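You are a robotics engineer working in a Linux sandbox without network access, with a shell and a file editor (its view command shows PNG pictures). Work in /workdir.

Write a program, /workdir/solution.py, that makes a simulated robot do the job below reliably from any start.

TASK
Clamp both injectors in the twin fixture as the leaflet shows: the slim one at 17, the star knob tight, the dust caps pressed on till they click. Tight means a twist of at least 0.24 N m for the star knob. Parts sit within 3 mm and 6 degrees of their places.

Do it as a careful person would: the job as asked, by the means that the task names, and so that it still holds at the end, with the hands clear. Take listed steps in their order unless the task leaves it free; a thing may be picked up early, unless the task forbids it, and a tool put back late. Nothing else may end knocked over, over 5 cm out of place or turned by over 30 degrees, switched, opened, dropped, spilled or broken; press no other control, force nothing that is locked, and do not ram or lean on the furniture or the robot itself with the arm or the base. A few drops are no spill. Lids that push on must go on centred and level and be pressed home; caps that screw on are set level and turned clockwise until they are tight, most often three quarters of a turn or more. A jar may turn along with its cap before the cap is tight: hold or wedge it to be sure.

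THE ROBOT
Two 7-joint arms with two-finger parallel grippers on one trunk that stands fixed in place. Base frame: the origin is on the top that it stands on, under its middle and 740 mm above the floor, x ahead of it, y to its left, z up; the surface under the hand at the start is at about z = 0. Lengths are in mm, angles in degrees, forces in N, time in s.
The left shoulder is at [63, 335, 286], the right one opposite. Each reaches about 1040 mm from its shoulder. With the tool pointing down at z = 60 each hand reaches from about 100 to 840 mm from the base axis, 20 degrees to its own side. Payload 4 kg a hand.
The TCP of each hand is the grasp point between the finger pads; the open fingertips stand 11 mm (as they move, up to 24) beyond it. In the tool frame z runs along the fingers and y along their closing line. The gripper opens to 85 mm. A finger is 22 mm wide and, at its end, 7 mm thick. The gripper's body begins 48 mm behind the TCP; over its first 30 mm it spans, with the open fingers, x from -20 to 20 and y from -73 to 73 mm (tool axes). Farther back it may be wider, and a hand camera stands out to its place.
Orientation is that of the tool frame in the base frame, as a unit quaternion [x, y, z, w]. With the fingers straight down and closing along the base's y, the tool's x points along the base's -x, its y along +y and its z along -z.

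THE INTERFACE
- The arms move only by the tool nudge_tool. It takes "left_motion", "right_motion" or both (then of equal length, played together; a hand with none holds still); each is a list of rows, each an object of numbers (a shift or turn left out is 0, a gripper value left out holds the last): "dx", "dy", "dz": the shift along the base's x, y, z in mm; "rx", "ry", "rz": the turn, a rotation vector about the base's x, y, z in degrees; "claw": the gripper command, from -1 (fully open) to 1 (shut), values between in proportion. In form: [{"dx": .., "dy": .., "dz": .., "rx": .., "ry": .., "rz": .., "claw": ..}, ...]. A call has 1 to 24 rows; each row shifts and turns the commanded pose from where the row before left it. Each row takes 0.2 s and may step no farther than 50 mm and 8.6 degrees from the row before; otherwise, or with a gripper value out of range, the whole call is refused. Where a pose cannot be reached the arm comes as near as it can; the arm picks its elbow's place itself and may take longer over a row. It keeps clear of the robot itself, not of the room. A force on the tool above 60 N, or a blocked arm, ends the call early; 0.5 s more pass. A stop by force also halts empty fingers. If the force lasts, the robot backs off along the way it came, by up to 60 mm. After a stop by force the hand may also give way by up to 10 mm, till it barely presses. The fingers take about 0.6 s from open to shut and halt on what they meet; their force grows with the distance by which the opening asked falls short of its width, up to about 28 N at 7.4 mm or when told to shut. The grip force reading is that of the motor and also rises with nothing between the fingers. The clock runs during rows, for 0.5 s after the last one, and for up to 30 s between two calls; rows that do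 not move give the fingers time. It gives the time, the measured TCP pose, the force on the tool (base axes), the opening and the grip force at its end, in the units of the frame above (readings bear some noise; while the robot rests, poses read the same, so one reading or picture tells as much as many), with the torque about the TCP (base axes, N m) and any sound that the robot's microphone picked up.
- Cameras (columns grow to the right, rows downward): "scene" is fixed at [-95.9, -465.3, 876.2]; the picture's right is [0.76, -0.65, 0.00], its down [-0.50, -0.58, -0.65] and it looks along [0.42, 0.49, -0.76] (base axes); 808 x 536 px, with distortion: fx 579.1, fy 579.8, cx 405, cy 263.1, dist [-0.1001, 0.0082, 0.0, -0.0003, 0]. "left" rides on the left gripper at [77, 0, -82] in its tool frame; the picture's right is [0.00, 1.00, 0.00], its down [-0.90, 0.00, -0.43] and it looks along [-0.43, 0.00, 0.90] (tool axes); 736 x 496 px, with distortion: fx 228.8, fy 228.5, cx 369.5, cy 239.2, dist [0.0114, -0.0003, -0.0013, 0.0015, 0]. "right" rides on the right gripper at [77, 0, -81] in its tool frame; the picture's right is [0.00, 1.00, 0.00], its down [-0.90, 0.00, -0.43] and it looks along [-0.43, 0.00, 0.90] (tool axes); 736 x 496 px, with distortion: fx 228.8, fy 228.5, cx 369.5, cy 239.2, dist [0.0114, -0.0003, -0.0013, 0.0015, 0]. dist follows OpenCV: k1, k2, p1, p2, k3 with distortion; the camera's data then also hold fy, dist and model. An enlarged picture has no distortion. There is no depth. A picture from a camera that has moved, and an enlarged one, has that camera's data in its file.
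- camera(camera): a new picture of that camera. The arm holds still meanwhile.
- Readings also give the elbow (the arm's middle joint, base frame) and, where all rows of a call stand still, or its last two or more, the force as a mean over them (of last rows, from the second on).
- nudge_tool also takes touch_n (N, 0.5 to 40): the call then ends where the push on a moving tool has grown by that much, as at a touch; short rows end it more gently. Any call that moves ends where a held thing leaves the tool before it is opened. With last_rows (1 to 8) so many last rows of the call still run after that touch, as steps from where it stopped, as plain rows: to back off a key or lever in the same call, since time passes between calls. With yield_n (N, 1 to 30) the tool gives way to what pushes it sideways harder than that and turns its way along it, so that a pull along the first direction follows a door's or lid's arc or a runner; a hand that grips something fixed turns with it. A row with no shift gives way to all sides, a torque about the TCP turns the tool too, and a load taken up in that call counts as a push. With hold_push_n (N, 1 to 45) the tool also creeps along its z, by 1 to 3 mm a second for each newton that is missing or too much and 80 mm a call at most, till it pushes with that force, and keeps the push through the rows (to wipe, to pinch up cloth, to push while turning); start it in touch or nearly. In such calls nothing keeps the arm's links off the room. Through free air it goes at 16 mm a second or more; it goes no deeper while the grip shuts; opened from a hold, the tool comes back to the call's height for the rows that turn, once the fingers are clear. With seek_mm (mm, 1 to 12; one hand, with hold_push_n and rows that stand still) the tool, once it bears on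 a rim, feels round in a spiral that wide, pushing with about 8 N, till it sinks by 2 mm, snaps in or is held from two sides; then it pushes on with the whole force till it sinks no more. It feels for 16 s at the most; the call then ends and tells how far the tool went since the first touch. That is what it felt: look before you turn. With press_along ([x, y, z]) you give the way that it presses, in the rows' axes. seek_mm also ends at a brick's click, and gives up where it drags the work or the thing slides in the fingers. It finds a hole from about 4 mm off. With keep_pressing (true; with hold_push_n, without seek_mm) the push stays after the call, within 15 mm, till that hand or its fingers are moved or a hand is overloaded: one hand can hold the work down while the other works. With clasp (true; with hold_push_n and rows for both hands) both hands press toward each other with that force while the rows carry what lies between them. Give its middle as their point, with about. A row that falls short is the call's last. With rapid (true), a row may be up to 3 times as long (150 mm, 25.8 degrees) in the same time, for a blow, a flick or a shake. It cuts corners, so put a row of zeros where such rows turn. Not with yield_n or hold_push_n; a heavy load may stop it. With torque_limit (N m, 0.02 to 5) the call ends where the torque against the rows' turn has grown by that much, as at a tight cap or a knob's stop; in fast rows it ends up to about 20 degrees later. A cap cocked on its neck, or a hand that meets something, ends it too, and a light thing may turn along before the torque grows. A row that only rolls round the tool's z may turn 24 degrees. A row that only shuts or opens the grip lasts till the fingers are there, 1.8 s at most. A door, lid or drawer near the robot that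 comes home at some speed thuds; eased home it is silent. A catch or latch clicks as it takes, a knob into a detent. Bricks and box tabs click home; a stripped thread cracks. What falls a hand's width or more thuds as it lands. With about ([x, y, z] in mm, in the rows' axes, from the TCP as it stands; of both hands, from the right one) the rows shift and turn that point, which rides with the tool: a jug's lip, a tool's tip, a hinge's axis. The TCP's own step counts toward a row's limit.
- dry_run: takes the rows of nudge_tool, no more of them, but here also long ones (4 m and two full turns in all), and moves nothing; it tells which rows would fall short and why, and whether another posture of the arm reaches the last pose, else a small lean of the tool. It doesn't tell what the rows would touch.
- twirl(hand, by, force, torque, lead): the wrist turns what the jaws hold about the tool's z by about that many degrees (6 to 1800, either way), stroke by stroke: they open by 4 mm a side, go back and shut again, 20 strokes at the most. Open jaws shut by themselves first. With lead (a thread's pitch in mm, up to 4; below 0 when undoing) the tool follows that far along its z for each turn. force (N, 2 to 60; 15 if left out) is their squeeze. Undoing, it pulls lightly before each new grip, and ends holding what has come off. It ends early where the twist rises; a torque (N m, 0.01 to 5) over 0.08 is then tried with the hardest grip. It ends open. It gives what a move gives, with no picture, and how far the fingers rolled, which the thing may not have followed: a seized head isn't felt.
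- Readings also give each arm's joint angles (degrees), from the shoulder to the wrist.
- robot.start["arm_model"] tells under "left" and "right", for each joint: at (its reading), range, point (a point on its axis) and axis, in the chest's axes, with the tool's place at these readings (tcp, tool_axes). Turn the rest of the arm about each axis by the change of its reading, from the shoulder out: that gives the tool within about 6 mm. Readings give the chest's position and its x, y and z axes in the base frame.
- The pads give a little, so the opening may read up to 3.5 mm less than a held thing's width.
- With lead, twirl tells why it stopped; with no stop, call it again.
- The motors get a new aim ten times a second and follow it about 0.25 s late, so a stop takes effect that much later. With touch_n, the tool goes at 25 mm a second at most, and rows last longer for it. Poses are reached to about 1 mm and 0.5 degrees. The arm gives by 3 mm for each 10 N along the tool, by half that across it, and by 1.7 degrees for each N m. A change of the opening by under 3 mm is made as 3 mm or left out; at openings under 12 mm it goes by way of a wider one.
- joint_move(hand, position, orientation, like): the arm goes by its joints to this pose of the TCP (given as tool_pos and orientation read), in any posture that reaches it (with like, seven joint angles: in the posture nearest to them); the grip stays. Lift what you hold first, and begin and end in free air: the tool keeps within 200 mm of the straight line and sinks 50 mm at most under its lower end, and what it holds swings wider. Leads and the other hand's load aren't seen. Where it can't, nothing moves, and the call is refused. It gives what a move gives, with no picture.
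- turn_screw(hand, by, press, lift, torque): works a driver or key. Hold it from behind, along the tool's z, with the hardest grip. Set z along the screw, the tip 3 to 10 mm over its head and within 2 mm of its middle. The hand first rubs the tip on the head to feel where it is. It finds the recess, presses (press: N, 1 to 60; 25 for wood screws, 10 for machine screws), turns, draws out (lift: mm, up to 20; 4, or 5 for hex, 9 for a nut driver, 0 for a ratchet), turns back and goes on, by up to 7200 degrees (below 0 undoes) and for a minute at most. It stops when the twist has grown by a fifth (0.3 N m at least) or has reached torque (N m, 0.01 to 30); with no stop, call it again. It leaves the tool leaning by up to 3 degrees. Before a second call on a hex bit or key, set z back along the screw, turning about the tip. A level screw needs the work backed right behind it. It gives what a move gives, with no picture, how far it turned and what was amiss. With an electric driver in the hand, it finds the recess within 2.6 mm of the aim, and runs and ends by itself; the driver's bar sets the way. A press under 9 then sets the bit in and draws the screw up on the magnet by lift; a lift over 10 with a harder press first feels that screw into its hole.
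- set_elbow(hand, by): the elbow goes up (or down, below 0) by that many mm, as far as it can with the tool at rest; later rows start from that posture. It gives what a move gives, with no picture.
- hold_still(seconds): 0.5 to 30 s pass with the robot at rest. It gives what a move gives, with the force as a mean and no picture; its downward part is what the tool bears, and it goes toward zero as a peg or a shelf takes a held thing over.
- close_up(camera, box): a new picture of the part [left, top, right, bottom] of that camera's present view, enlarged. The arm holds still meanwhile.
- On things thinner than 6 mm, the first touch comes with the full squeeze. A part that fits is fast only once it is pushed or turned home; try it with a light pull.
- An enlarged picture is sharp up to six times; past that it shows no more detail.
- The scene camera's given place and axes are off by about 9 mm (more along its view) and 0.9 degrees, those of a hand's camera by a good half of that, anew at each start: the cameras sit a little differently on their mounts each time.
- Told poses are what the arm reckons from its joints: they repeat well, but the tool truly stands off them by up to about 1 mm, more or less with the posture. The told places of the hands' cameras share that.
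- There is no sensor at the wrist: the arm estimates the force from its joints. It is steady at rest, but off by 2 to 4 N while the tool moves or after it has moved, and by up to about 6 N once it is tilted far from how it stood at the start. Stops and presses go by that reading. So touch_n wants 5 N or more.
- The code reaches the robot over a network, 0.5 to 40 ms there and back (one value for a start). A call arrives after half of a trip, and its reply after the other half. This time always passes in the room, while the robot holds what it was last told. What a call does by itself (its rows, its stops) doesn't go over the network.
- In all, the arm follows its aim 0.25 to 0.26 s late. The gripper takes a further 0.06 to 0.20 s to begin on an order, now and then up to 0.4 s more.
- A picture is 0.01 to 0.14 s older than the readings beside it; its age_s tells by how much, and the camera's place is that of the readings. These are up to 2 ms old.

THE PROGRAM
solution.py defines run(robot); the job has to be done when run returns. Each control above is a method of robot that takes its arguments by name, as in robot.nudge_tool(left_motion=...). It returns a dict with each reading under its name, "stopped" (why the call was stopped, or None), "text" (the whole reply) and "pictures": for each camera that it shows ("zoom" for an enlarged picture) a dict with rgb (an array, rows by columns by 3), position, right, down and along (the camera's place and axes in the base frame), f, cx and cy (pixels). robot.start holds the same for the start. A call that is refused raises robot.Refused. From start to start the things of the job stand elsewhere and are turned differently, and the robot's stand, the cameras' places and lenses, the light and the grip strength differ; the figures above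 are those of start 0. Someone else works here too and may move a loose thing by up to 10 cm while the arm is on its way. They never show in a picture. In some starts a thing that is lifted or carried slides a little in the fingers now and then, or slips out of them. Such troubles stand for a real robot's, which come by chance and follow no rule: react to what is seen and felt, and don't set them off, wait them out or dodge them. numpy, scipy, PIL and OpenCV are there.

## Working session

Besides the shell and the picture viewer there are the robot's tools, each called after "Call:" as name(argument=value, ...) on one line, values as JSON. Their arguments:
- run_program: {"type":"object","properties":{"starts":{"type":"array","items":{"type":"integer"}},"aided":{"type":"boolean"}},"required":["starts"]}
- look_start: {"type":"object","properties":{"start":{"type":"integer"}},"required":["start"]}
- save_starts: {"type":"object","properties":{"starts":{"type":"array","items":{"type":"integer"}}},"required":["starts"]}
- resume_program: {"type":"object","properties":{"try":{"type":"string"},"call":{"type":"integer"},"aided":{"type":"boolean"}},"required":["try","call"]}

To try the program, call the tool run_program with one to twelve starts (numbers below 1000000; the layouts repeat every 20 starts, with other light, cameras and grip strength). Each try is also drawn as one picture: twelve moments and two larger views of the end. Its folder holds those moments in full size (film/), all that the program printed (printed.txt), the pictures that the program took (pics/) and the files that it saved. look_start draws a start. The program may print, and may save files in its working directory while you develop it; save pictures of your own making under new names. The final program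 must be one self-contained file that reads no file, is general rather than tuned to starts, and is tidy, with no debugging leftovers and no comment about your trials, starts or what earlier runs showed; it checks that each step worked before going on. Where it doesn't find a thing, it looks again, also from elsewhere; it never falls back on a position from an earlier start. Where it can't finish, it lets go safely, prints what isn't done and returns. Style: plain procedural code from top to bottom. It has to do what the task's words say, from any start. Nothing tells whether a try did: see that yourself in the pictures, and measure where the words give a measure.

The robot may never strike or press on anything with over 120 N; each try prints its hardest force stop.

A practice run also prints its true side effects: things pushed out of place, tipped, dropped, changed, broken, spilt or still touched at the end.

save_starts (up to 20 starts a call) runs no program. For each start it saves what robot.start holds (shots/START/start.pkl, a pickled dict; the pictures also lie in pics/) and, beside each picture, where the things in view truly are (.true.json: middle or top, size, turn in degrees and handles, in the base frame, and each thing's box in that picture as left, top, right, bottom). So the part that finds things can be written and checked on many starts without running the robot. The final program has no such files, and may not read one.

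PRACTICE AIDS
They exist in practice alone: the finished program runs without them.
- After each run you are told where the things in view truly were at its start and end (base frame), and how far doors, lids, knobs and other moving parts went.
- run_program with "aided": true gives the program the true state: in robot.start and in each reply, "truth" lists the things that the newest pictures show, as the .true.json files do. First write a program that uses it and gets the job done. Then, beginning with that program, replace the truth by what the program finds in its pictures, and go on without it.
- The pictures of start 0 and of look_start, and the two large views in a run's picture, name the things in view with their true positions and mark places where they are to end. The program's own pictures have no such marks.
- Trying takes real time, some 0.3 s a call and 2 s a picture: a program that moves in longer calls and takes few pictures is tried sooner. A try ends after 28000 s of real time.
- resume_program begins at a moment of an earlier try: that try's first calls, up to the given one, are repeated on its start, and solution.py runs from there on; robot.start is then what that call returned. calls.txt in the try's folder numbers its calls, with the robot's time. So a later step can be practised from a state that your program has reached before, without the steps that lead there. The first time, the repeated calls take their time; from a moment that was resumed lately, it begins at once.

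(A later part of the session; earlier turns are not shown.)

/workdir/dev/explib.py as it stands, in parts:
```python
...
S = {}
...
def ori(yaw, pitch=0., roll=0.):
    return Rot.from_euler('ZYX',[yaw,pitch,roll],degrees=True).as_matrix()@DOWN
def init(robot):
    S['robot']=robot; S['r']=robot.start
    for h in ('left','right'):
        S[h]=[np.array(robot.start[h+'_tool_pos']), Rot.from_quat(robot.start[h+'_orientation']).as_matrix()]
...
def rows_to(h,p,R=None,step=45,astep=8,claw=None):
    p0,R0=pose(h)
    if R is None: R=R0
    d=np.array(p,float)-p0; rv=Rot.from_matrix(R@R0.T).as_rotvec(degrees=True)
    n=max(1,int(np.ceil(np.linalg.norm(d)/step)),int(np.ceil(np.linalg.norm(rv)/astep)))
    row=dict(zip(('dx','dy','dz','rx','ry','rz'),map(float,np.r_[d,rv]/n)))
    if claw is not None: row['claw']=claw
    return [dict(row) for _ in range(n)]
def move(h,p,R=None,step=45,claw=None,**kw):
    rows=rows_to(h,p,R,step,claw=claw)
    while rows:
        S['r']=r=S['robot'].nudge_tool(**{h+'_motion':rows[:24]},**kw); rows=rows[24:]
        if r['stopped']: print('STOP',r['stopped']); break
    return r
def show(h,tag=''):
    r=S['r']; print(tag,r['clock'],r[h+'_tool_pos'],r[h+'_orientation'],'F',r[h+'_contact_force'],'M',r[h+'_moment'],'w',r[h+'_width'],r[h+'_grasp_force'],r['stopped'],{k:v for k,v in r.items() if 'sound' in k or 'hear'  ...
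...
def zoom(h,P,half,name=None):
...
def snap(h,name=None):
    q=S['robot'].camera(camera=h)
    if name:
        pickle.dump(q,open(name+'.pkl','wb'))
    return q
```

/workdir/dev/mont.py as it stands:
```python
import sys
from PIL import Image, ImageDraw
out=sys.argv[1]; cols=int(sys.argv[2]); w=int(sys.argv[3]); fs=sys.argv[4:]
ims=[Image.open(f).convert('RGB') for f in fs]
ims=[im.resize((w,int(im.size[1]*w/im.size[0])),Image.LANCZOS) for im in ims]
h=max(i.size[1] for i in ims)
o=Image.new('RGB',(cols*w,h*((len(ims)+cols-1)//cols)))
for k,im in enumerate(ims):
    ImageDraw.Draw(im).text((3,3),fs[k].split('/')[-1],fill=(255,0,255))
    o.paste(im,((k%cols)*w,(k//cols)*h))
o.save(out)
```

View /workdir/pics/m1.png

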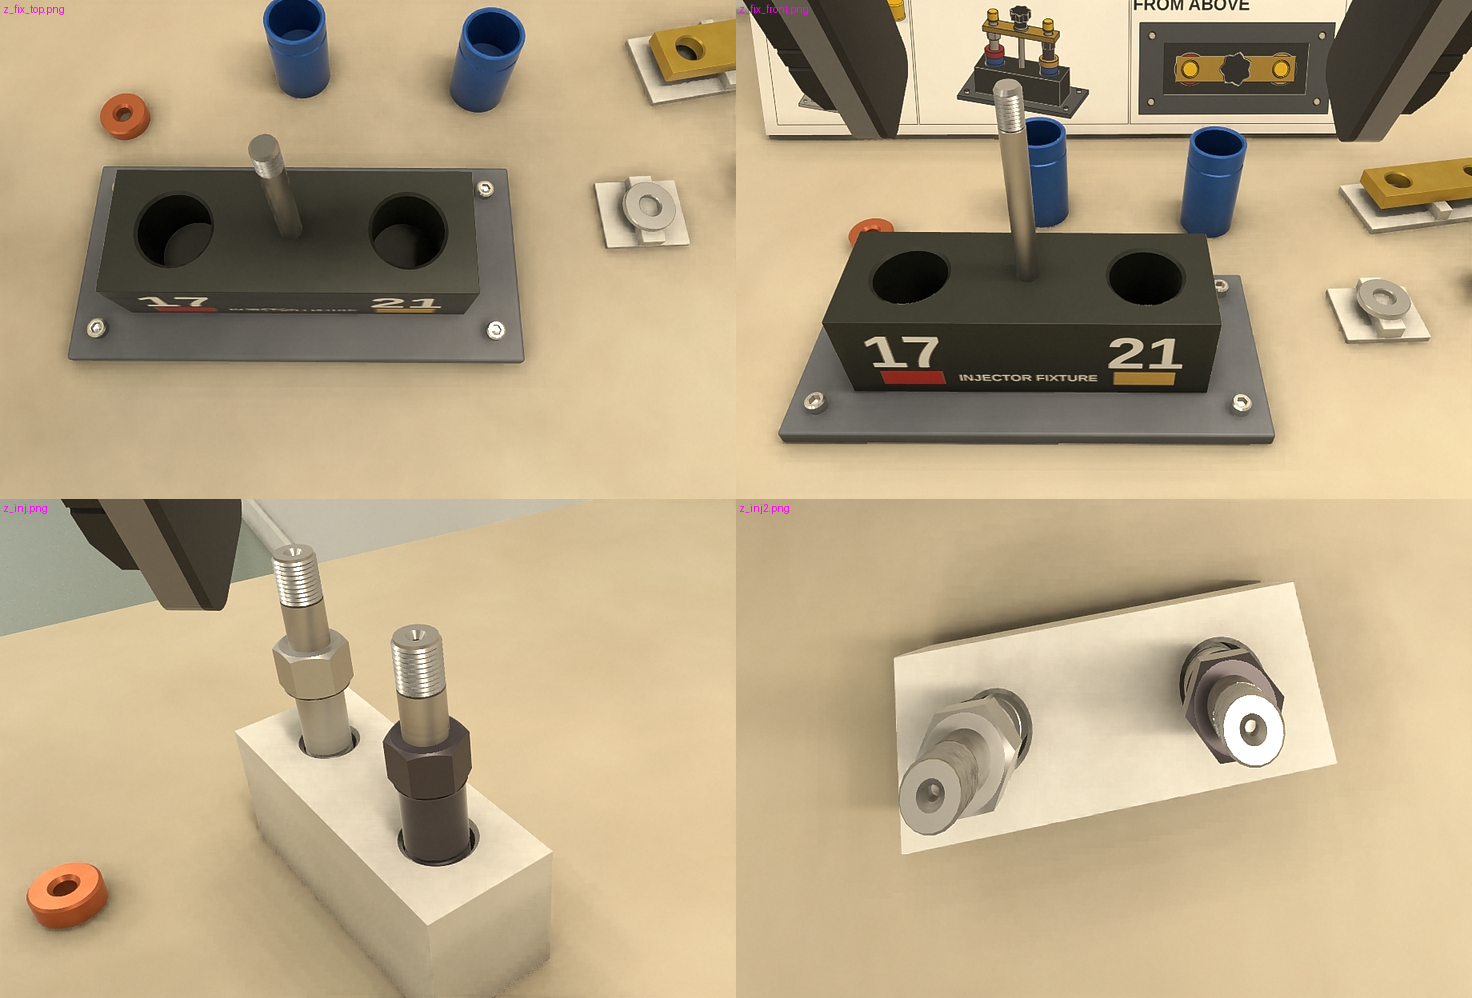

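View /workdir/pics/m2.png

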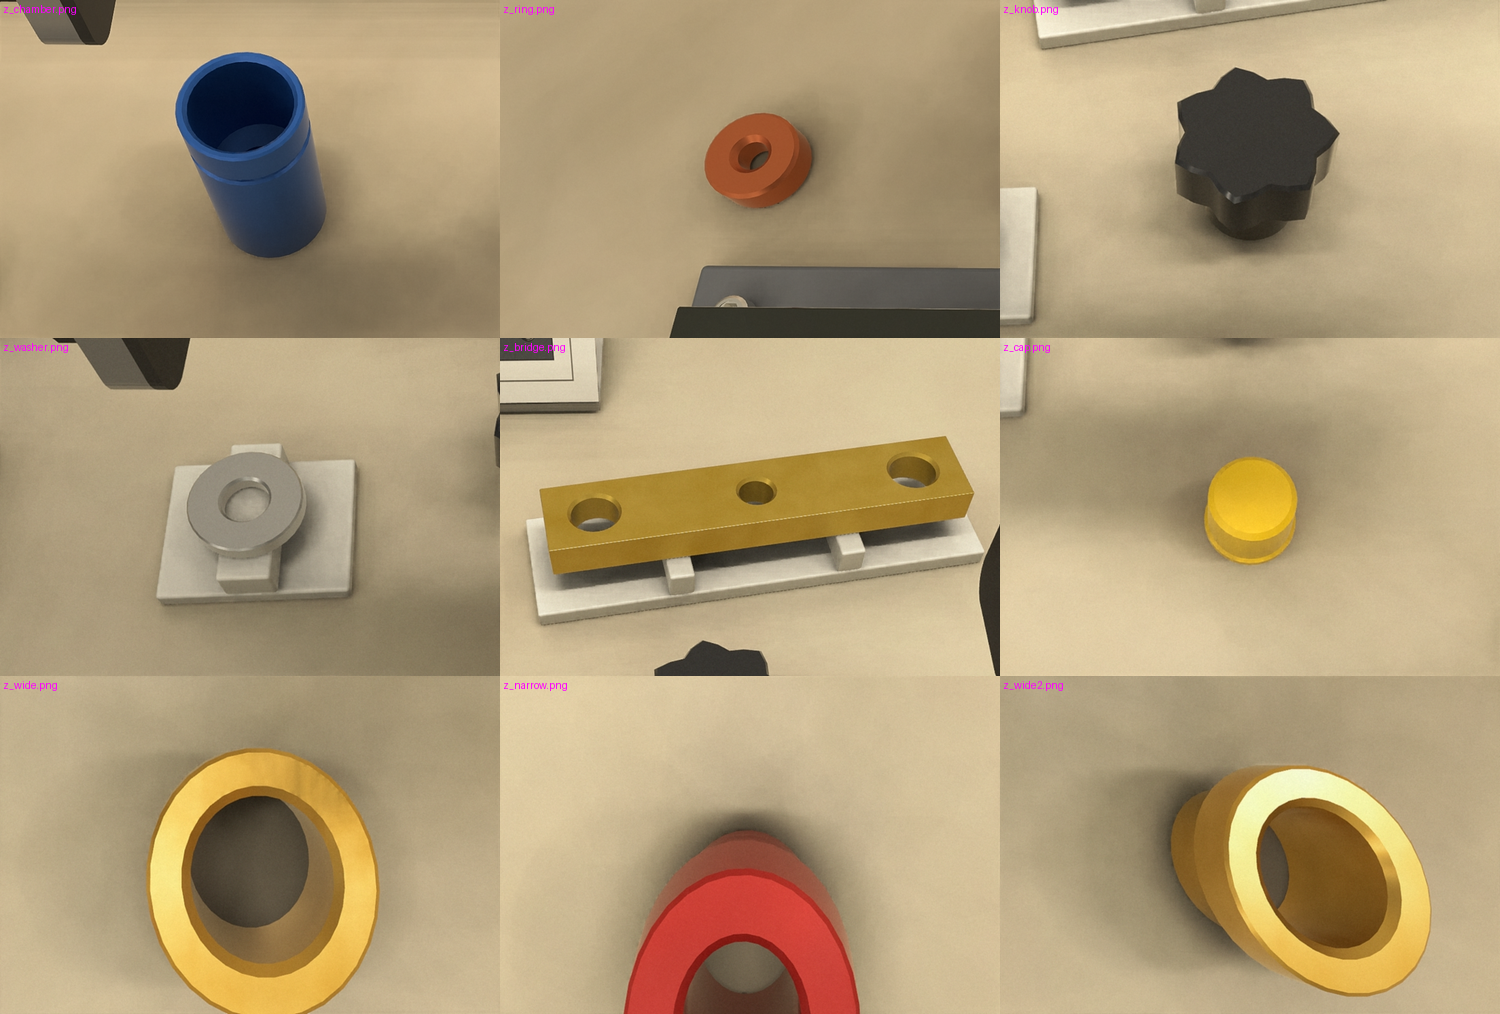

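```bash
cd /workdir; python3 -c "
import pickle, json, collections
D=collections.defaultdict(collections.Counter)
for i in range(20):
    th={}
    for c in ['scene','left','right']:
        for t in json.load(open(f'shots/{i}/pics/000_{c}.true.json'))['things']:
            th[(t['name'],tuple(t['centre']))]=t
    for k,t in th.items(): D[k[0]][(tuple(t['size']),tuple(t['foot_top_z']),t['tilt'],tuple(k for k in t if k not in('name','centre','size','yaw','tilt','foot_top_z','box')))]+=1
    s=pickle.load(open(f'shots/{i}/start.pkl','rb'))
    from scipy.spatial.transform import Rotation as Rot
    import numpy as np
    o=[]
    for h in ('left','right'):
        p=s['pictures'][h]; R=Rot.from_quat(s[h+'_orientation']).as_matrix()
        o.append((np.round(R.T@(p['position']-s[h+'_tool_pos']),1).tolist(),np.round(R.T@p['along'],3).tolist(),p['f'],p['cx'],p['cy'],p['dist'][:2].tolist(),p['rgb'].shape[:2]))
    print(i,o[0],o[1][0],o[1][2],s['left_orientation'],s['left_joint angles'][6],s['right_joint angles'][6])
for k,v in D.items(): print(k,dict(v))
"

```

```text
0 ([77.3, -0.8, -81.1], [-0.431, 0.001, 0.902], 228.8, 369.5, 239.2, [0.0114, -0.0003], (496, 736)) [76.8, -0.3, -81.9] 228.8 [0.0, 1.0, 0.0, 0.0] 142.2 139.3
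1 ([77.4, 0.5, -80.9], [-0.43, -0.0, 0.903], 228.8, 369.5, 239.2, [0.0114, -0.0003], (496, 736)) [77.2, 0.5, -81.5] 228.8 [0.0, 1.0, 0.0, 0.0] 146.8 145.5
2 ([77.3, 0.3, -81.1], [-0.429, -0.002, 0.903], 228.8, 369.5, 239.2, [0.0114, -0.0003], (496, 736)) [78.0, 0.4, -81.3] 228.8 [0.0, 1.0, 0.0, 0.0] 129.0 142.3
3 ([76.8, -0.8, -80.8], [-0.432, -0.0, 0.902], 228.8, 369.5, 239.2, [0.0114, -0.0003], (496, 736)) [76.9, -0.4, -81.9] 228.8 [-0.001, 1.0, 0.0, 0.0] 141.8 145.4
4 ([76.2, 0.1, -80.9], [-0.431, -0.002, 0.903], 228.8, 369.5, 239.2, [0.0114, -0.0003], (496, 736)) [76.2, 0.2, -81.9] 228.8 [-0.002, 1.0, -0.001, -0.002] -157.2 143.8
5 ([76.7, -0.5, -80.8], [-0.43, 0.002, 0.903], 228.8, 369.5, 239.2, [0.0114, -0.0003], (496, 736)) [76.5, -0.6, -82.2] 228.8 [0.0, 1.0, 0.0, 0.001] 151.2 143.9
6 ([76.5, -0.7, -81.0], [-0.43, 0.001, 0.903], 228.8, 369.5, 239.2, [0.0114, -0.0003], (496, 736)) [76.5, -0.8, -81.9] 228.8 [0.0, 1.0, 0.0, 0.001] -167.2 141.1
7 ([76.9, -0.8, -81.0], [-0.43, -0.001, 0.903], 228.8, 369.5, 239.2, [0.0114, -0.0003], (496, 736)) [76.6, -0.8, -81.8] 228.8 [0.0, 1.0, 0.0, 0.0] 150.4 143.2
8 ([76.2, -0.7, -80.9], [-0.43, 0.001, 0.903], 228.8, 369.5, 239.2, [0.0114, -0.0003], (496, 736)) [76.6, -0.4, -81.9] 228.8 [0.0, 1.0, 0.0, 0.0] 142.4 135.2
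9 ([76.2, 0.1, -80.9], [-0.43, 0.001, 0.903], 228.8, 369.5, 239.2, [0.0114, -0.0003], (496, 736)) [75.8, -0.4, -82.1] 228.8 [-0.001, 1.0, -0.001, 0.001] 138.2 146.7
10 ([76.3, 0.5, -80.9], [-0.43, 0.001, 0.903], 228.8, 369.5, 239.2, [0.0114, -0.0003], (496, 736)) [76.6, 0.4, -81.8] 228.8 [0.0, 1.0, 0.0, 0.0] 145.6 -150.3
11 ([76.6, -0.5, -81.0], [-0.43, -0.002, 0.903], 228.8, 369.5, 239.2, [0.0114, -0.0003], (496, 736)) [76.9, -0.4, -81.8] 228.8 [-0.001, 1.0, 0.0, 0.0] -157.4 133.9
12 ([76.6, 0.9, -81.0], [-0.428, 0.0, 0.904], 228.8, 369.5, 239.2, [0.0114, -0.0003], (496, 736)) [76.8, 0.7, -82.1] 228.8 [0.002, 1.0, -0.001, 0.001] 139.0 147.5
13 ([77.5, 0.5, -80.7], [-0.431, -0.0, 0.902], 228.8, 369.5, 239.2, [0.0114, -0.0003], (496, 736)) [77.2, 0.4, -81.9] 228.8 [0.0, 1.0, 0.001, -0.001] 149.0 136.7
14 ([77.1, 0.8, -80.9], [-0.43, 0.001, 0.903], 228.8, 369.5, 239.2, [0.0114, -0.0003], (496, 736)) [77.0, 0.4, -81.6] 228.8 [0.0, 1.0, 0.0, 0.0] 141.6 141.5
15 ([77.5, 0.9, -81.0], [-0.43, -0.002, 0.903], 228.8, 369.5, 239.2, [0.0114, -0.0003], (496, 736)) [77.3, 0.5, -82.1] 228.8 [-0.001, 1.0, 0.0, 0.0] 140.7 143.3
16 ([76.0, 0.2, -81.0], [-0.429, -0.001, 0.903], 228.8, 369.5, 239.2, [0.0114, -0.0003], (496, 736)) [76.1, 0.0, -82.2] 228.8 [-0.002, 1.0, -0.002, -0.001] 152.5 142.6
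17 ([78.0, -0.1, -80.7], [-0.431, 0.001, 0.902], 228.8, 369.5, 239.2, [0.0114, -0.0003], (496, 736)) [77.5, 0.1, -82.0] 228.8 [0.0, 1.0, 0.0, 0.0] 149.6 141.1
18 ([76.5, 0.9, -80.9], [-0.428, 0.001, 0.904], 228.8, 369.5, 239.2, [0.0114, -0.0003], (496, 736)) [76.6, 0.4, -81.8] 228.8 [-0.001, 1.0, 0.0, 0.0] 151.7 137.6
19 ([77.6, 0.9, -80.7], [-0.43, 0.001, 0.903], 228.8, 369.5, 239.2, [0.0114, -0.0003], (496, 736)) [77.8, 0.6, -82.0] 228.8 [-0.002, 1.0, -0.001, 0.0] 148.4 144.5
spray chamber {((32.0, 32.0, 60.0), (0.0, 60.0), 0, ()): 40}
nozzle seat ring {((25.0, 25.0, 10.0), (0.0, 10.0), 0, ()): 40}
narrow clamping sleeve {((34.0, 34.0, 32.0), (0.0, 32.0), 0, ()): 20}
slim injector {((23.0, 23.0, 120.0), (4.0, 124.0), 1, ()): 20}
wide clamping sleeve {((34.0, 34.0, 32.0), (0.0, 32.0), 0, ()): 20}
thick injector {((23.0, 23.0, 120.0), (4.0, 124.0), 1, ()): 20}
clamp bridge {((136.0, 28.0, 10.0), (13.0, 23.0), 0, ()): 20}
clamp washer {((25.0, 25.0, 4.0), (12.0, 16.0), 0, ()): 20}
inlet dust cap {((18.0, 19.0, 16.0), (0.0, 16.0), 0, ()): 40}
star knob {((35.0, 34.0, 30.0), (0.0, 30.0), 0, ()): 20}
clamp rest {((150.0, 44.0, 13.0), (0.0, 13.0), 0, ()): 17}
washer perch {((44.0, 36.0, 12.0), (0.0, 12.0), 0, ()): 10}
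injector fixture leaflet {((420.0, 193.0, 265.0), (0.0, 265.0), 0, ()): 17}
injector rack {((124.0, 48.0, 52.0), (0.0, 52.0), 0, ()): 15}
drive pin {((12.0, 12.0, 44.0), (4.0, 48.0), 0, ()): 1}
```

```bash
cd /workdir; cat dev/explib.py > solution.py; cat >> solution.py <<'EOF'
def run(robot):
    init(robot)
    move('right',[400,-420,340])
    F=np.array([322,12,50.])
    k=0
    for p,R in [([330,10,230],ori(0)),([330,10,230],ori(45)),([330,10,230],ori(90)),([330,10,230],ori(-45)),([330,10,230],ori(-90)),
                ([330,10,180],ori(0)),([400,10,180],ori(0)),([400,70,200],ori(0)),([400,-50,200],ori(0)),([400,10,300],ori(0)),
                ([270,10,190],ori(0,-25)),([430,10,200],ori(0,20)),([350,80,200],ori(0,0,20)),([350,-60,200],ori(0,0,-20)),([230,10,100],ori(0,-35))]:
        move('left',p,R); show('left'); print(S['r']['left_joint angles'])
        zoom('left',F,100,f'cal{k:02d}'); k+=1
    move('left',[330,100,250],ori(0))
    snap('left','full')
    for i,box in enumerate(([200,260,323,343],[420,260,543,343],[130,260,600,496])):
        q=robot.close_up(camera='left',box=box); pickle.dump(q,open(f'fing{i}.pkl','wb'))
    for p,y in [([120,455,40],0),([120,455,40],90),([120,455,40],-90),([-10,256,20],0),([-10,256,20],-90),([-10,256,20],180),([87,2,30],0),([87,2,30],180)]:
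        rows=rows_to('left',[p[0],p[1],250],ori(y),step=150,astep=30)+[{'dz':float(p[2]-250)/4}]*4
        d=robot.dry_run(left_motion=rows)
        print(p,y,len(rows),{k:v for k,v in d.items() if k not in('truth',)})
EOF
```

```text
(no output)
```

Call:
run_program(starts=[0])

```text
start 0: the program ran to its end; ended at 37 s after 44 calls; force stops 0; side effects: none; picture: runs/005_start0/film.png
truly, at the start (base frame, mm): spray chamber middle [438.0, -52.0, 30.0], turned -85.0 degrees; nozzle seat ring middle [200.0, 387.0, 5.0], turned 33.0 degrees; narrow clamping sleeve middle [171.0, -96.0, 16.0], turned 132.0 degrees; slim injector middle [301.0, 367.0, 64.0], turned -80.0 degrees; spray chamber middle [446.0, 49.0, 30.0], turned -136.0 degrees; nozzle seat ring middle [416.0, 148.0, 5.0], turned 167.0 degrees; wide clamping sleeve middle [235.0, -213.0, 16.0], turned -107.0 degrees; thick injector middle [313.0, 300.0, 64.0], turned -80.0 degrees; clamp bridge middle [462.0, -222.0, 18.0], turned -79.0 degrees; clamp washer middle [361.0, -135.0, 14.0], turned -87.0 degrees; inlet dust cap middle [293.0, -279.0, 8.0], turned -136.0 degrees; inlet dust cap middle [319.0, -210.0, 8.0], turned -126.0 degrees; star knob middle [378.0, -209.0, 15.0], turned 141.0 degrees; clamp rest middle [462.0, -222.0, 7.0], turned -79.0 degrees; washer perch middle [361.0, -135.0, 6.0], turned -87.0 degrees; injector fixture leaflet middle [624.0, 45.0, 133.0], turned -89.0 degrees
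truly, at the end (base frame, mm): spray chamber middle [438.0, -52.0, 30.0], turned -85.0 degrees; nozzle seat ring middle [200.0, 387.0, 5.0], turned 33.0 degrees; narrow clamping sleeve middle [171.0, -96.0, 16.0], turned 132.0 degrees; slim injector middle [301.0, 367.0, 64.0], turned -80.0 degrees; spray chamber middle [446.0, 49.0, 30.0], turned -136.0 degrees; nozzle seat ring middle [416.0, 148.0, 5.0], turned 167.0 degrees; wide clamping sleeve middle [235.0, -213.0, 16.0], turned -107.0 degrees; thick injector middle [313.0, 300.0, 64.0], turned -80.0 degrees; clamp bridge middle [462.0, -222.0, 18.0], turned -79.0 degrees; clamp washer middle [361.0, -135.0, 14.0], turned -87.0 degrees; inlet dust cap middle [293.0, -279.0, 8.0], turned -136.0 degrees; inlet dust cap middle [319.0, -210.0, 8.0], turned -126.0 degrees; star knob middle [378.0, -209.0, 15.0], turned 141.0 degrees; injector rack middle [307.0, 332.0, 26.0], turned -80.0 degrees; injector fixture leaflet middle [624.0, 45.0, 133.0], turned -89.0 degrees; drive pin middle [425.0, -547.0, 26.0], turned -90.0 degrees
the tool turned by [0.0, 30.0, 0.0] degrees about the base axes)", 'pictures': {}}
[-10, 256, 20] 0 7 {'stopped': None, 'text': "left hand would fall short: row 3, 4, 5, 6, 7 (row 3: the arm would meet the robot's body; short by 114.0 mm and 0.0 degrees; no clear posture reaches the last pose from here; it does with the tool turned by [30.0, 0.0, 0.0] degrees about the base axes)", 'left hand would fall short': "row 3, 4, 5, 6, 7 (row 3: the arm would meet the robot's body; short by 114.0 mm and 0.0 degrees; no clear posture reaches the last pose from here; it does with the tool turned by [30.0, 0.0, 0.0] degrees about the base axes)", 'pictures': {}}
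[-10, 256, 20] -90 8 {'stopped': None, 'text': "left hand would fall short: row 3, 4, 5, 6, 7, 8 (row 3: the arm would meet the robot's body; short by 6.0 mm and 2.0 degrees; no clear posture reaches the last pose from here; it does with the tool turned by [30.0, 0.0, 0.0] degrees about the base axes)", 'left hand would fall short': "row 3, 4, 5, 6, 7, 8 (row 3: the arm would meet the robot's body; short by 6.0 mm and 2.0 degrees; no clear posture reaches the last pose from here; it does with the tool turned by [30.0, 0.0, 0.0] degrees about the base axes)", 'pictures': {}}
[-10, 256, 20] 180 10 {'stopped': None, 'text': "left hand would fall short: row 5, 6, 7, 8, 9, 10 (row 5: the arm would meet the robot's body; short by 16.0 mm and 7.0 degrees; no clear posture reaches the last pose from here; it does with the tool turned by [30.0, 0.0, 0.0] degrees about the base axes)", 'left hand would fall short': "row 5, 6, 7, 8, 9, 10 (row 5: the arm would meet the robot's body; short by 16.0 mm and 7.0 degrees; no clear posture reaches the last pose from here; it does with the tool turned by [30.0, 0.0, 0.0] degrees about the base axes)", 'pictures': {}}
[87, 2, 30] 0 6 {'stopped': None, 'text': "left hand would fall short: row 5, 6 (row 5: the arm would meet the robot's body; short by 22.0 mm and 0.0 degrees; no clear posture reaches the last pose from here; it does with the tool turned by [-11.0, 11.0, 0.0] degrees about the base axes)", 'left hand would fall short': "row 5, 6 (row 5: the arm would meet the robot's body; short by 22.0 mm and 0.0 degrees; no clear posture reaches the last pose from here; it does with the tool turned by [-11.0, 11.0, 0.0] degrees about the base axes)", 'pictures': {}}
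[87, 2, 30] 180 10 {'stopped': None, 'text': 'every row is in reach', 'every row is in reach': '', 'pictures': {}}
```

```bash
cd /workdir/runs/005_start0; cut -c1-420 printed.txt | head -34;  python3 ../../dev/mont.py ../../pics/m1.png 4 490 cal*.png
```

```text
 3.8 [329.6, 9.7, 229.6] [0.0, 1.0, 0.002, 0.0] F [1.2, 1.2, 2.5] M [0.02, 0.25, -0.13] w 85.2 0.1 None {}
[40.3, 20.1, -12.9, 97.4, 5.0, 63.2, 125.3]
 5.8 [330.4, 10.6, 230.4] [-0.384, 0.924, -0.001, 0.0] F [0.8, 0.3, 0.4] M [0.13, 0.1, 0.06] w 85.2 0.1 None {}
[47.6, 19.3, -2.6, 97.9, 1.0, 62.8, 84.3]
 7.7 [330.5, 10.0, 230.6] [-0.706, 0.708, 0.001, 0.0] F [0.9, 0.4, 0.7] M [0.2, 0.25, -0.06] w 85.2 0.1 None {}
[53.4, 19.3, 5.2, 97.8, -2.0, 63.0, 42.6]
 11.8 [330.3, 10.3, 229.8] [0.382, 0.924, -0.002, -0.002] F [0.3, 0.4, 1.3] M [0.31, 0.05, 0.04] w 85.2 0.0 None {}
[33.6, 21.0, -21.6, 97.3, 8.2, 63.3, 167.3]
 13.9 [329.8, 9.4, 230.7] [0.706, 0.708, 0.0, 0.004] F [0.2, 0.2, 0.9] M [0.25, 0.15, 0.0] w 85.2 0.0 None {}
[3.8, 46.1, -84.5, 96.6, 46.8, 81.2, 175.1]
 17.0 [329.2, 8.9, 179.7] [-0.001, 1.0, -0.001, -0.003] F [0.0, -0.1, 1.2] M [0.19, 0.08, 0.08] w 85.2 0.0 None {}
[11.2, 36.5, -60.0, 101.4, 34.9, 63.2, 96.8]
 18.9 [399.8, 9.9, 179.8] [0.002, 1.0, -0.002, -0.001] F [-0.4, 0.2, 0.3] M [0.21, 0.21, -0.01] w 85.2 0.1 None {}
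[9.1, 41.4, -58.0, 92.3, 37.2, 67.5, 104.9]
 20.9 [401.0, 70.1, 200.4] [0.002, 1.0, 0.003, 0.003] F [-0.1, -0.4, 0.9] M [0.26, -0.03, 0.03] w 85.2 0.0 None {}
[-1.1, 36.2, -61.4, 97.7, 34.7, 67.3, 110.3]
 23.0 [399.5, -48.5, 200.5] [-0.003, 1.0, -0.003, 0.0] F [0.2, 1.3, 1.0] M [-0.04, 0.18, -0.07] w 85.2 0.0 None {}
[18.0, 43.6, -55.9, 81.9, 36.5, 73.5, 102.9]
 25.1 [400.1, 8.5, 299.2] [0.001, 1.0, -0.001, 0.0] F [1.5, 0.7, 0.6] M [0.08, 0.25, -0.08] w 85.2 0.1 None {}
[8.4, 34.9, -62.6, 78.3, 30.6, 84.6, 110.8]
 26.8 [270.3, 10.7, 190.0] [0.0, 0.976, 0.0, 0.218] F [1.7, 1.0, 1.9] M [0.21, 0.29, -0.18] w 85.2 0.0 None {}
[44.5, 19.3, -39.5, 119.4, 48.7, 53.2, 65.1]
 28.8 [430.7, 10.1, 200.5] [0.001, 0.984, -0.001, -0.176] F [-0.5, 0.8, 2.7] M [0.15, -0.06, 0.17] w 85.2 0.0 None {}
[9.6, 52.9, -55.6, 67.3, 24.4, 89.8, 121.4]
 30.4 [349.4, 80.2, 200.2] [-0.004, 0.984, 0.176, 0.004] F [0.7, -1.0, 0.3] M [0.26, 0.13, 0.04] w 85.2 0.0 None {}
[20.2, 36.6, -49.6, 93.9, 34.9, 83.7, 100.2]
 32.3 [349.8, -60.9, 199.7] [0.003, 0.985, -0.174, -0.002] F [0.5, 1.8, 1.5] M [0.02, 0.27, 0.04] w 85.2 0.0 None {}
[3.9, 35.8, -62.1, 103.5, 29.5, 43.5, 105.2]
 34.6 [230.5, 10.6, 100.0] [0.002, 0.954, 0.0, 0.3] F [1.7, 1.3, 1.2] M [0.18, 0.27, -0.23] w 85.2 0.0 None {}
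[80.7, 31.3, -13.7, 129.4, 67.5, 46.3, 28.0]
[120, 455, 40] 0 7 {'stopped': None, 'text': "left hand would fall short: row 3, 4, 5, 6, 7 (row 3: the arm would meet the robot's body; short by 126.0 mm and 0.0 degrees; no clear posture reaches the last pose from here; it does with the tool turned by [-30.0, 0.0, 0.0] degrees about the base axes)", 'left hand would fall short': "row 3, 4, 5, 6, 7 (row 3: the arm would meet the robot's body; short by 126.0 mm and 0
[120, 455, 40] 90 7 {'stopped': None, 'text': 'left hand would fall short: row 5, 6, 7 (row 5: joint 4 at its end (1 is at the shoulder); short by 32.0 mm and 0.0 degrees; no clear posture reaches the last pose from here; it does with the tool turned by [-21.0, -21.0, 0.0] degrees about the base axes)', 'left hand would fall short': 'row 5, 6, 7 (row 5: joint 4 at its end (1 is at the shoulder); short by 32.0 mm and 
[120, 455, 40] -90 8 {'stopped': None, 'text': "left hand would fall short: row 3, 4, 5, 6, 7, 8 (row 3: the arm would meet the robot's body; short by 40.0 mm and 9.0 degrees; no clear posture reaches the last pose from here; it does with the tool turned by [0.0, 30.0, 0.0] degrees about the base axes)", 'left hand would fall short': "row 3, 4, 5, 6, 7, 8 (row 3: the arm would meet the robot's body; short by 40.0 mm 
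[-10, 256, 20] 0 7 {'stopped': None, 'text': "left hand would fall short: row 3, 4, 5, 6, 7 (row 3: the arm would meet the robot's body; short by 114.0 mm and 0.0 degrees; no clear posture reaches the last pose from here; it does with the tool turned by [30.0, 0.0, 0.0] degrees about the base axes)", 'left hand would fall short': "row 3, 4, 5, 6, 7 (row 3: the arm would meet the robot's body; short by 114.0 mm and 0.
```

View /workdir/pics/m1.png

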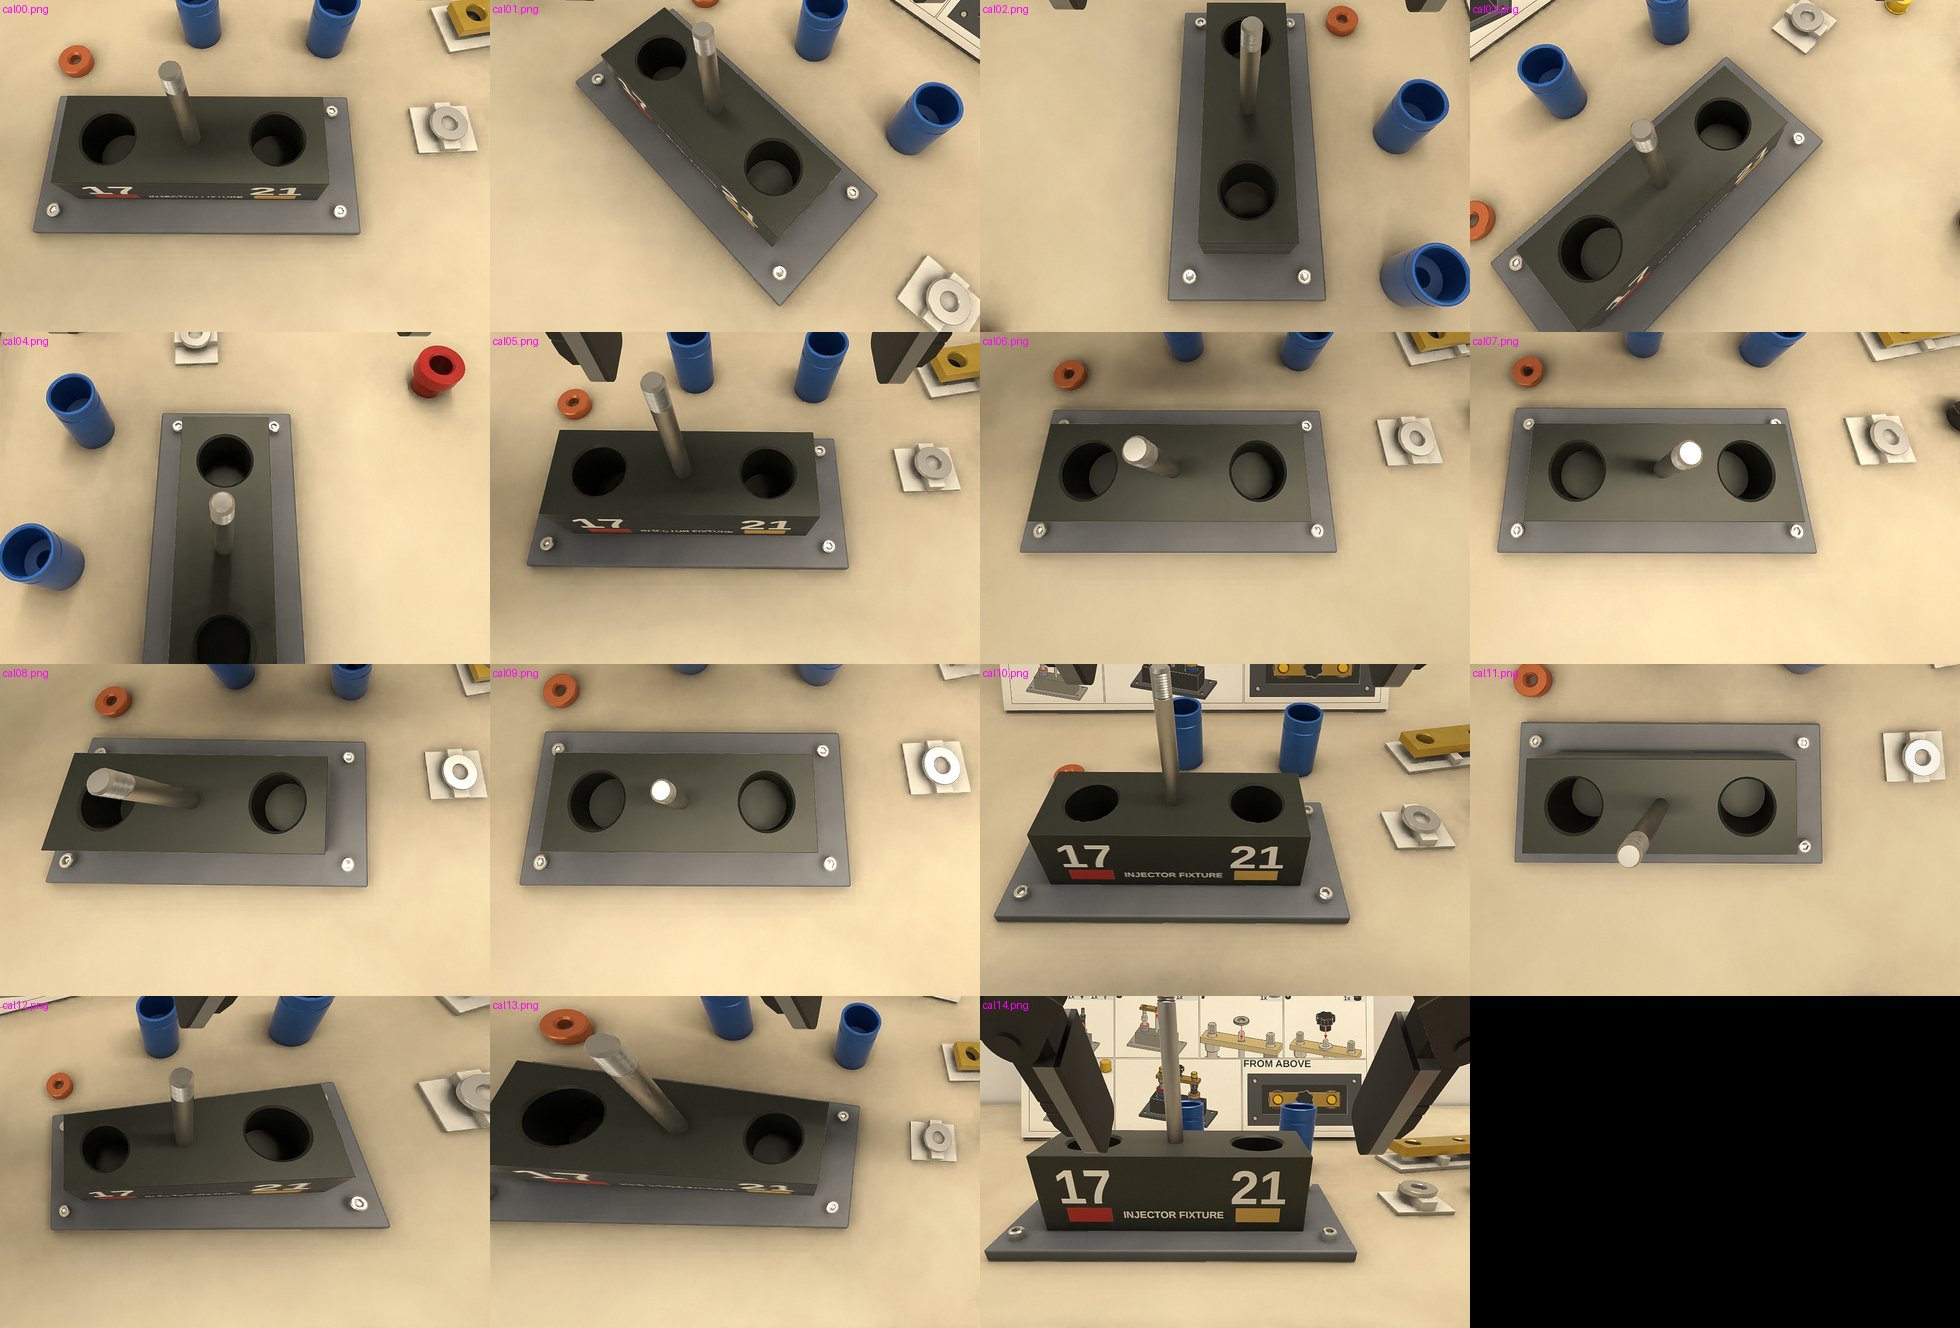

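```bash
cd /workdir; cat > dev/tri.py <<'EOF'
import pickle, numpy as np
D='runs/005_start0/'
def ray(k,u,v):
    p=pickle.load(open(D+f'cal{k:02d}.pkl','rb'))['pictures']['zoom']
    H,W=p['rgb'].shape[:2]
    u=(u-490*(k%4))*W/490; v=(v-332*(k//4))*W/490
    u=W-1-u; v=H-1-v
    d=p['along']+p['right']*(u-p['cx'])/p['f']+p['down']*(v-p['cy'])/p['f']
    return p['position'],d/np.linalg.norm(d)
def tri(*o):
    A=np.zeros((3,3));b=np.zeros(3)
    for k,u,v in o:
        c,d=ray(k,u,v); M=np.eye(3)-np.outer(d,d);A+=M;b+=M@c
    return np.linalg.solve(A,b).round(1)
print('blk FL',tri((0,67,96),(10,1055,772),(9,555,753),(11,1527,759)))
print('blk FR',tri((0,322,97),(10,1299,774),(9,817,754),(11,1796,761)))
print('blk NR',tri((0,329,185),(10,1311,836),(9,818,853)))
print('blk NL',tri((0,52,183),(10,1028,835),(9,541,851)))
print('hole L',tri((0,108,139),(10,1091,803),(9,596,801),(11,1573,805)))
print('hole R',tri((0,277,140),(10,1256,803),(9,766,802),(11,1747,806)))
print('stud',tri((0,170,71),(5,653,381),(9,661,790),(11,1628,856)))
print('pl NL',tri((0,34,232),(10,995,917),(9,520,885),(11,1515,862)))
print('pl NR',tri((0,360,235),(10,1350,919),(9,850,886),(11,1822,863)))
print('pl FR',tri((0,347,97),(9,838,733),(11,1820,723)))
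print('scr NR',tri((0,340,211),(9,830,863),(10,1325,893),(11,1805,846)))
print('scr NL',tri((0,53,210),(9,540,862),(10,1021,892)))
print('scr FR',tri((0,332,111),(9,823,750),(11,1803,742)))
for k in (0,5,9):
    q=pickle.load(open(D+f'cal{k:02d}.pkl','rb')); print(q.keys(), q['text'])
from scipy.spatial.transform import Rotation as Rot
EOF
python3 dev/tri.py; python3 - <<'EOF'
import pickle
from PIL import Image
ims=[Image.fromarray(pickle.load(open(f'/workdir/runs/005_start0/fing{i}.pkl','rb'))['pictures']['zoom']['rgb']) for i in range(3)]
ims.append(Image.open('/workdir/runs/005_start0/cal14.png'))
o=Image.new('RGB',(1472,1000))
for k,im in enumerate(ims): o.paste(im,((k%2)*736,(k//2)*500))
o.save('/workdir/pics/m1.png')
EOF
```

```text
blk FL [364.9 123.2  55.8]
blk FR [364.1 -39.9  55.1]
blk NR [309.2 -38.6  56.3]
blk NL [310.4 122.2  55.7]
hole L [337.5  94.   54. ]
hole R [336.8  -9.3  54.5]
stud [337.4  41.6 144.9]
pl NL [288.9 150.2   5.3]
pl NR [287.6 -65.8   4.6]
pl FR [386.2 -66.7   4.2]
scr NR [301.4 -52.6  11.2]
scr NL [302.4 137.9  10.6]
scr FR [372.9 -53.4   9.2]
dict_keys(['stopped', 'text', '2.89 times; it has an f, cx and cy of its own', 'pictures']) 2.89 times; it has an f, cx and cy of its own
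dict_keys(['stopped', 'text', '2.41 times; it has an f, cx and cy of its own', 'pictures']) 2.41 times; it has an f, cx and cy of its own
dict_keys(['stopped', 'text', '3.24 times; it has an f, cx and cy of its own', 'pictures']) 3.24 times; it has an f, cx and cy of its own
```

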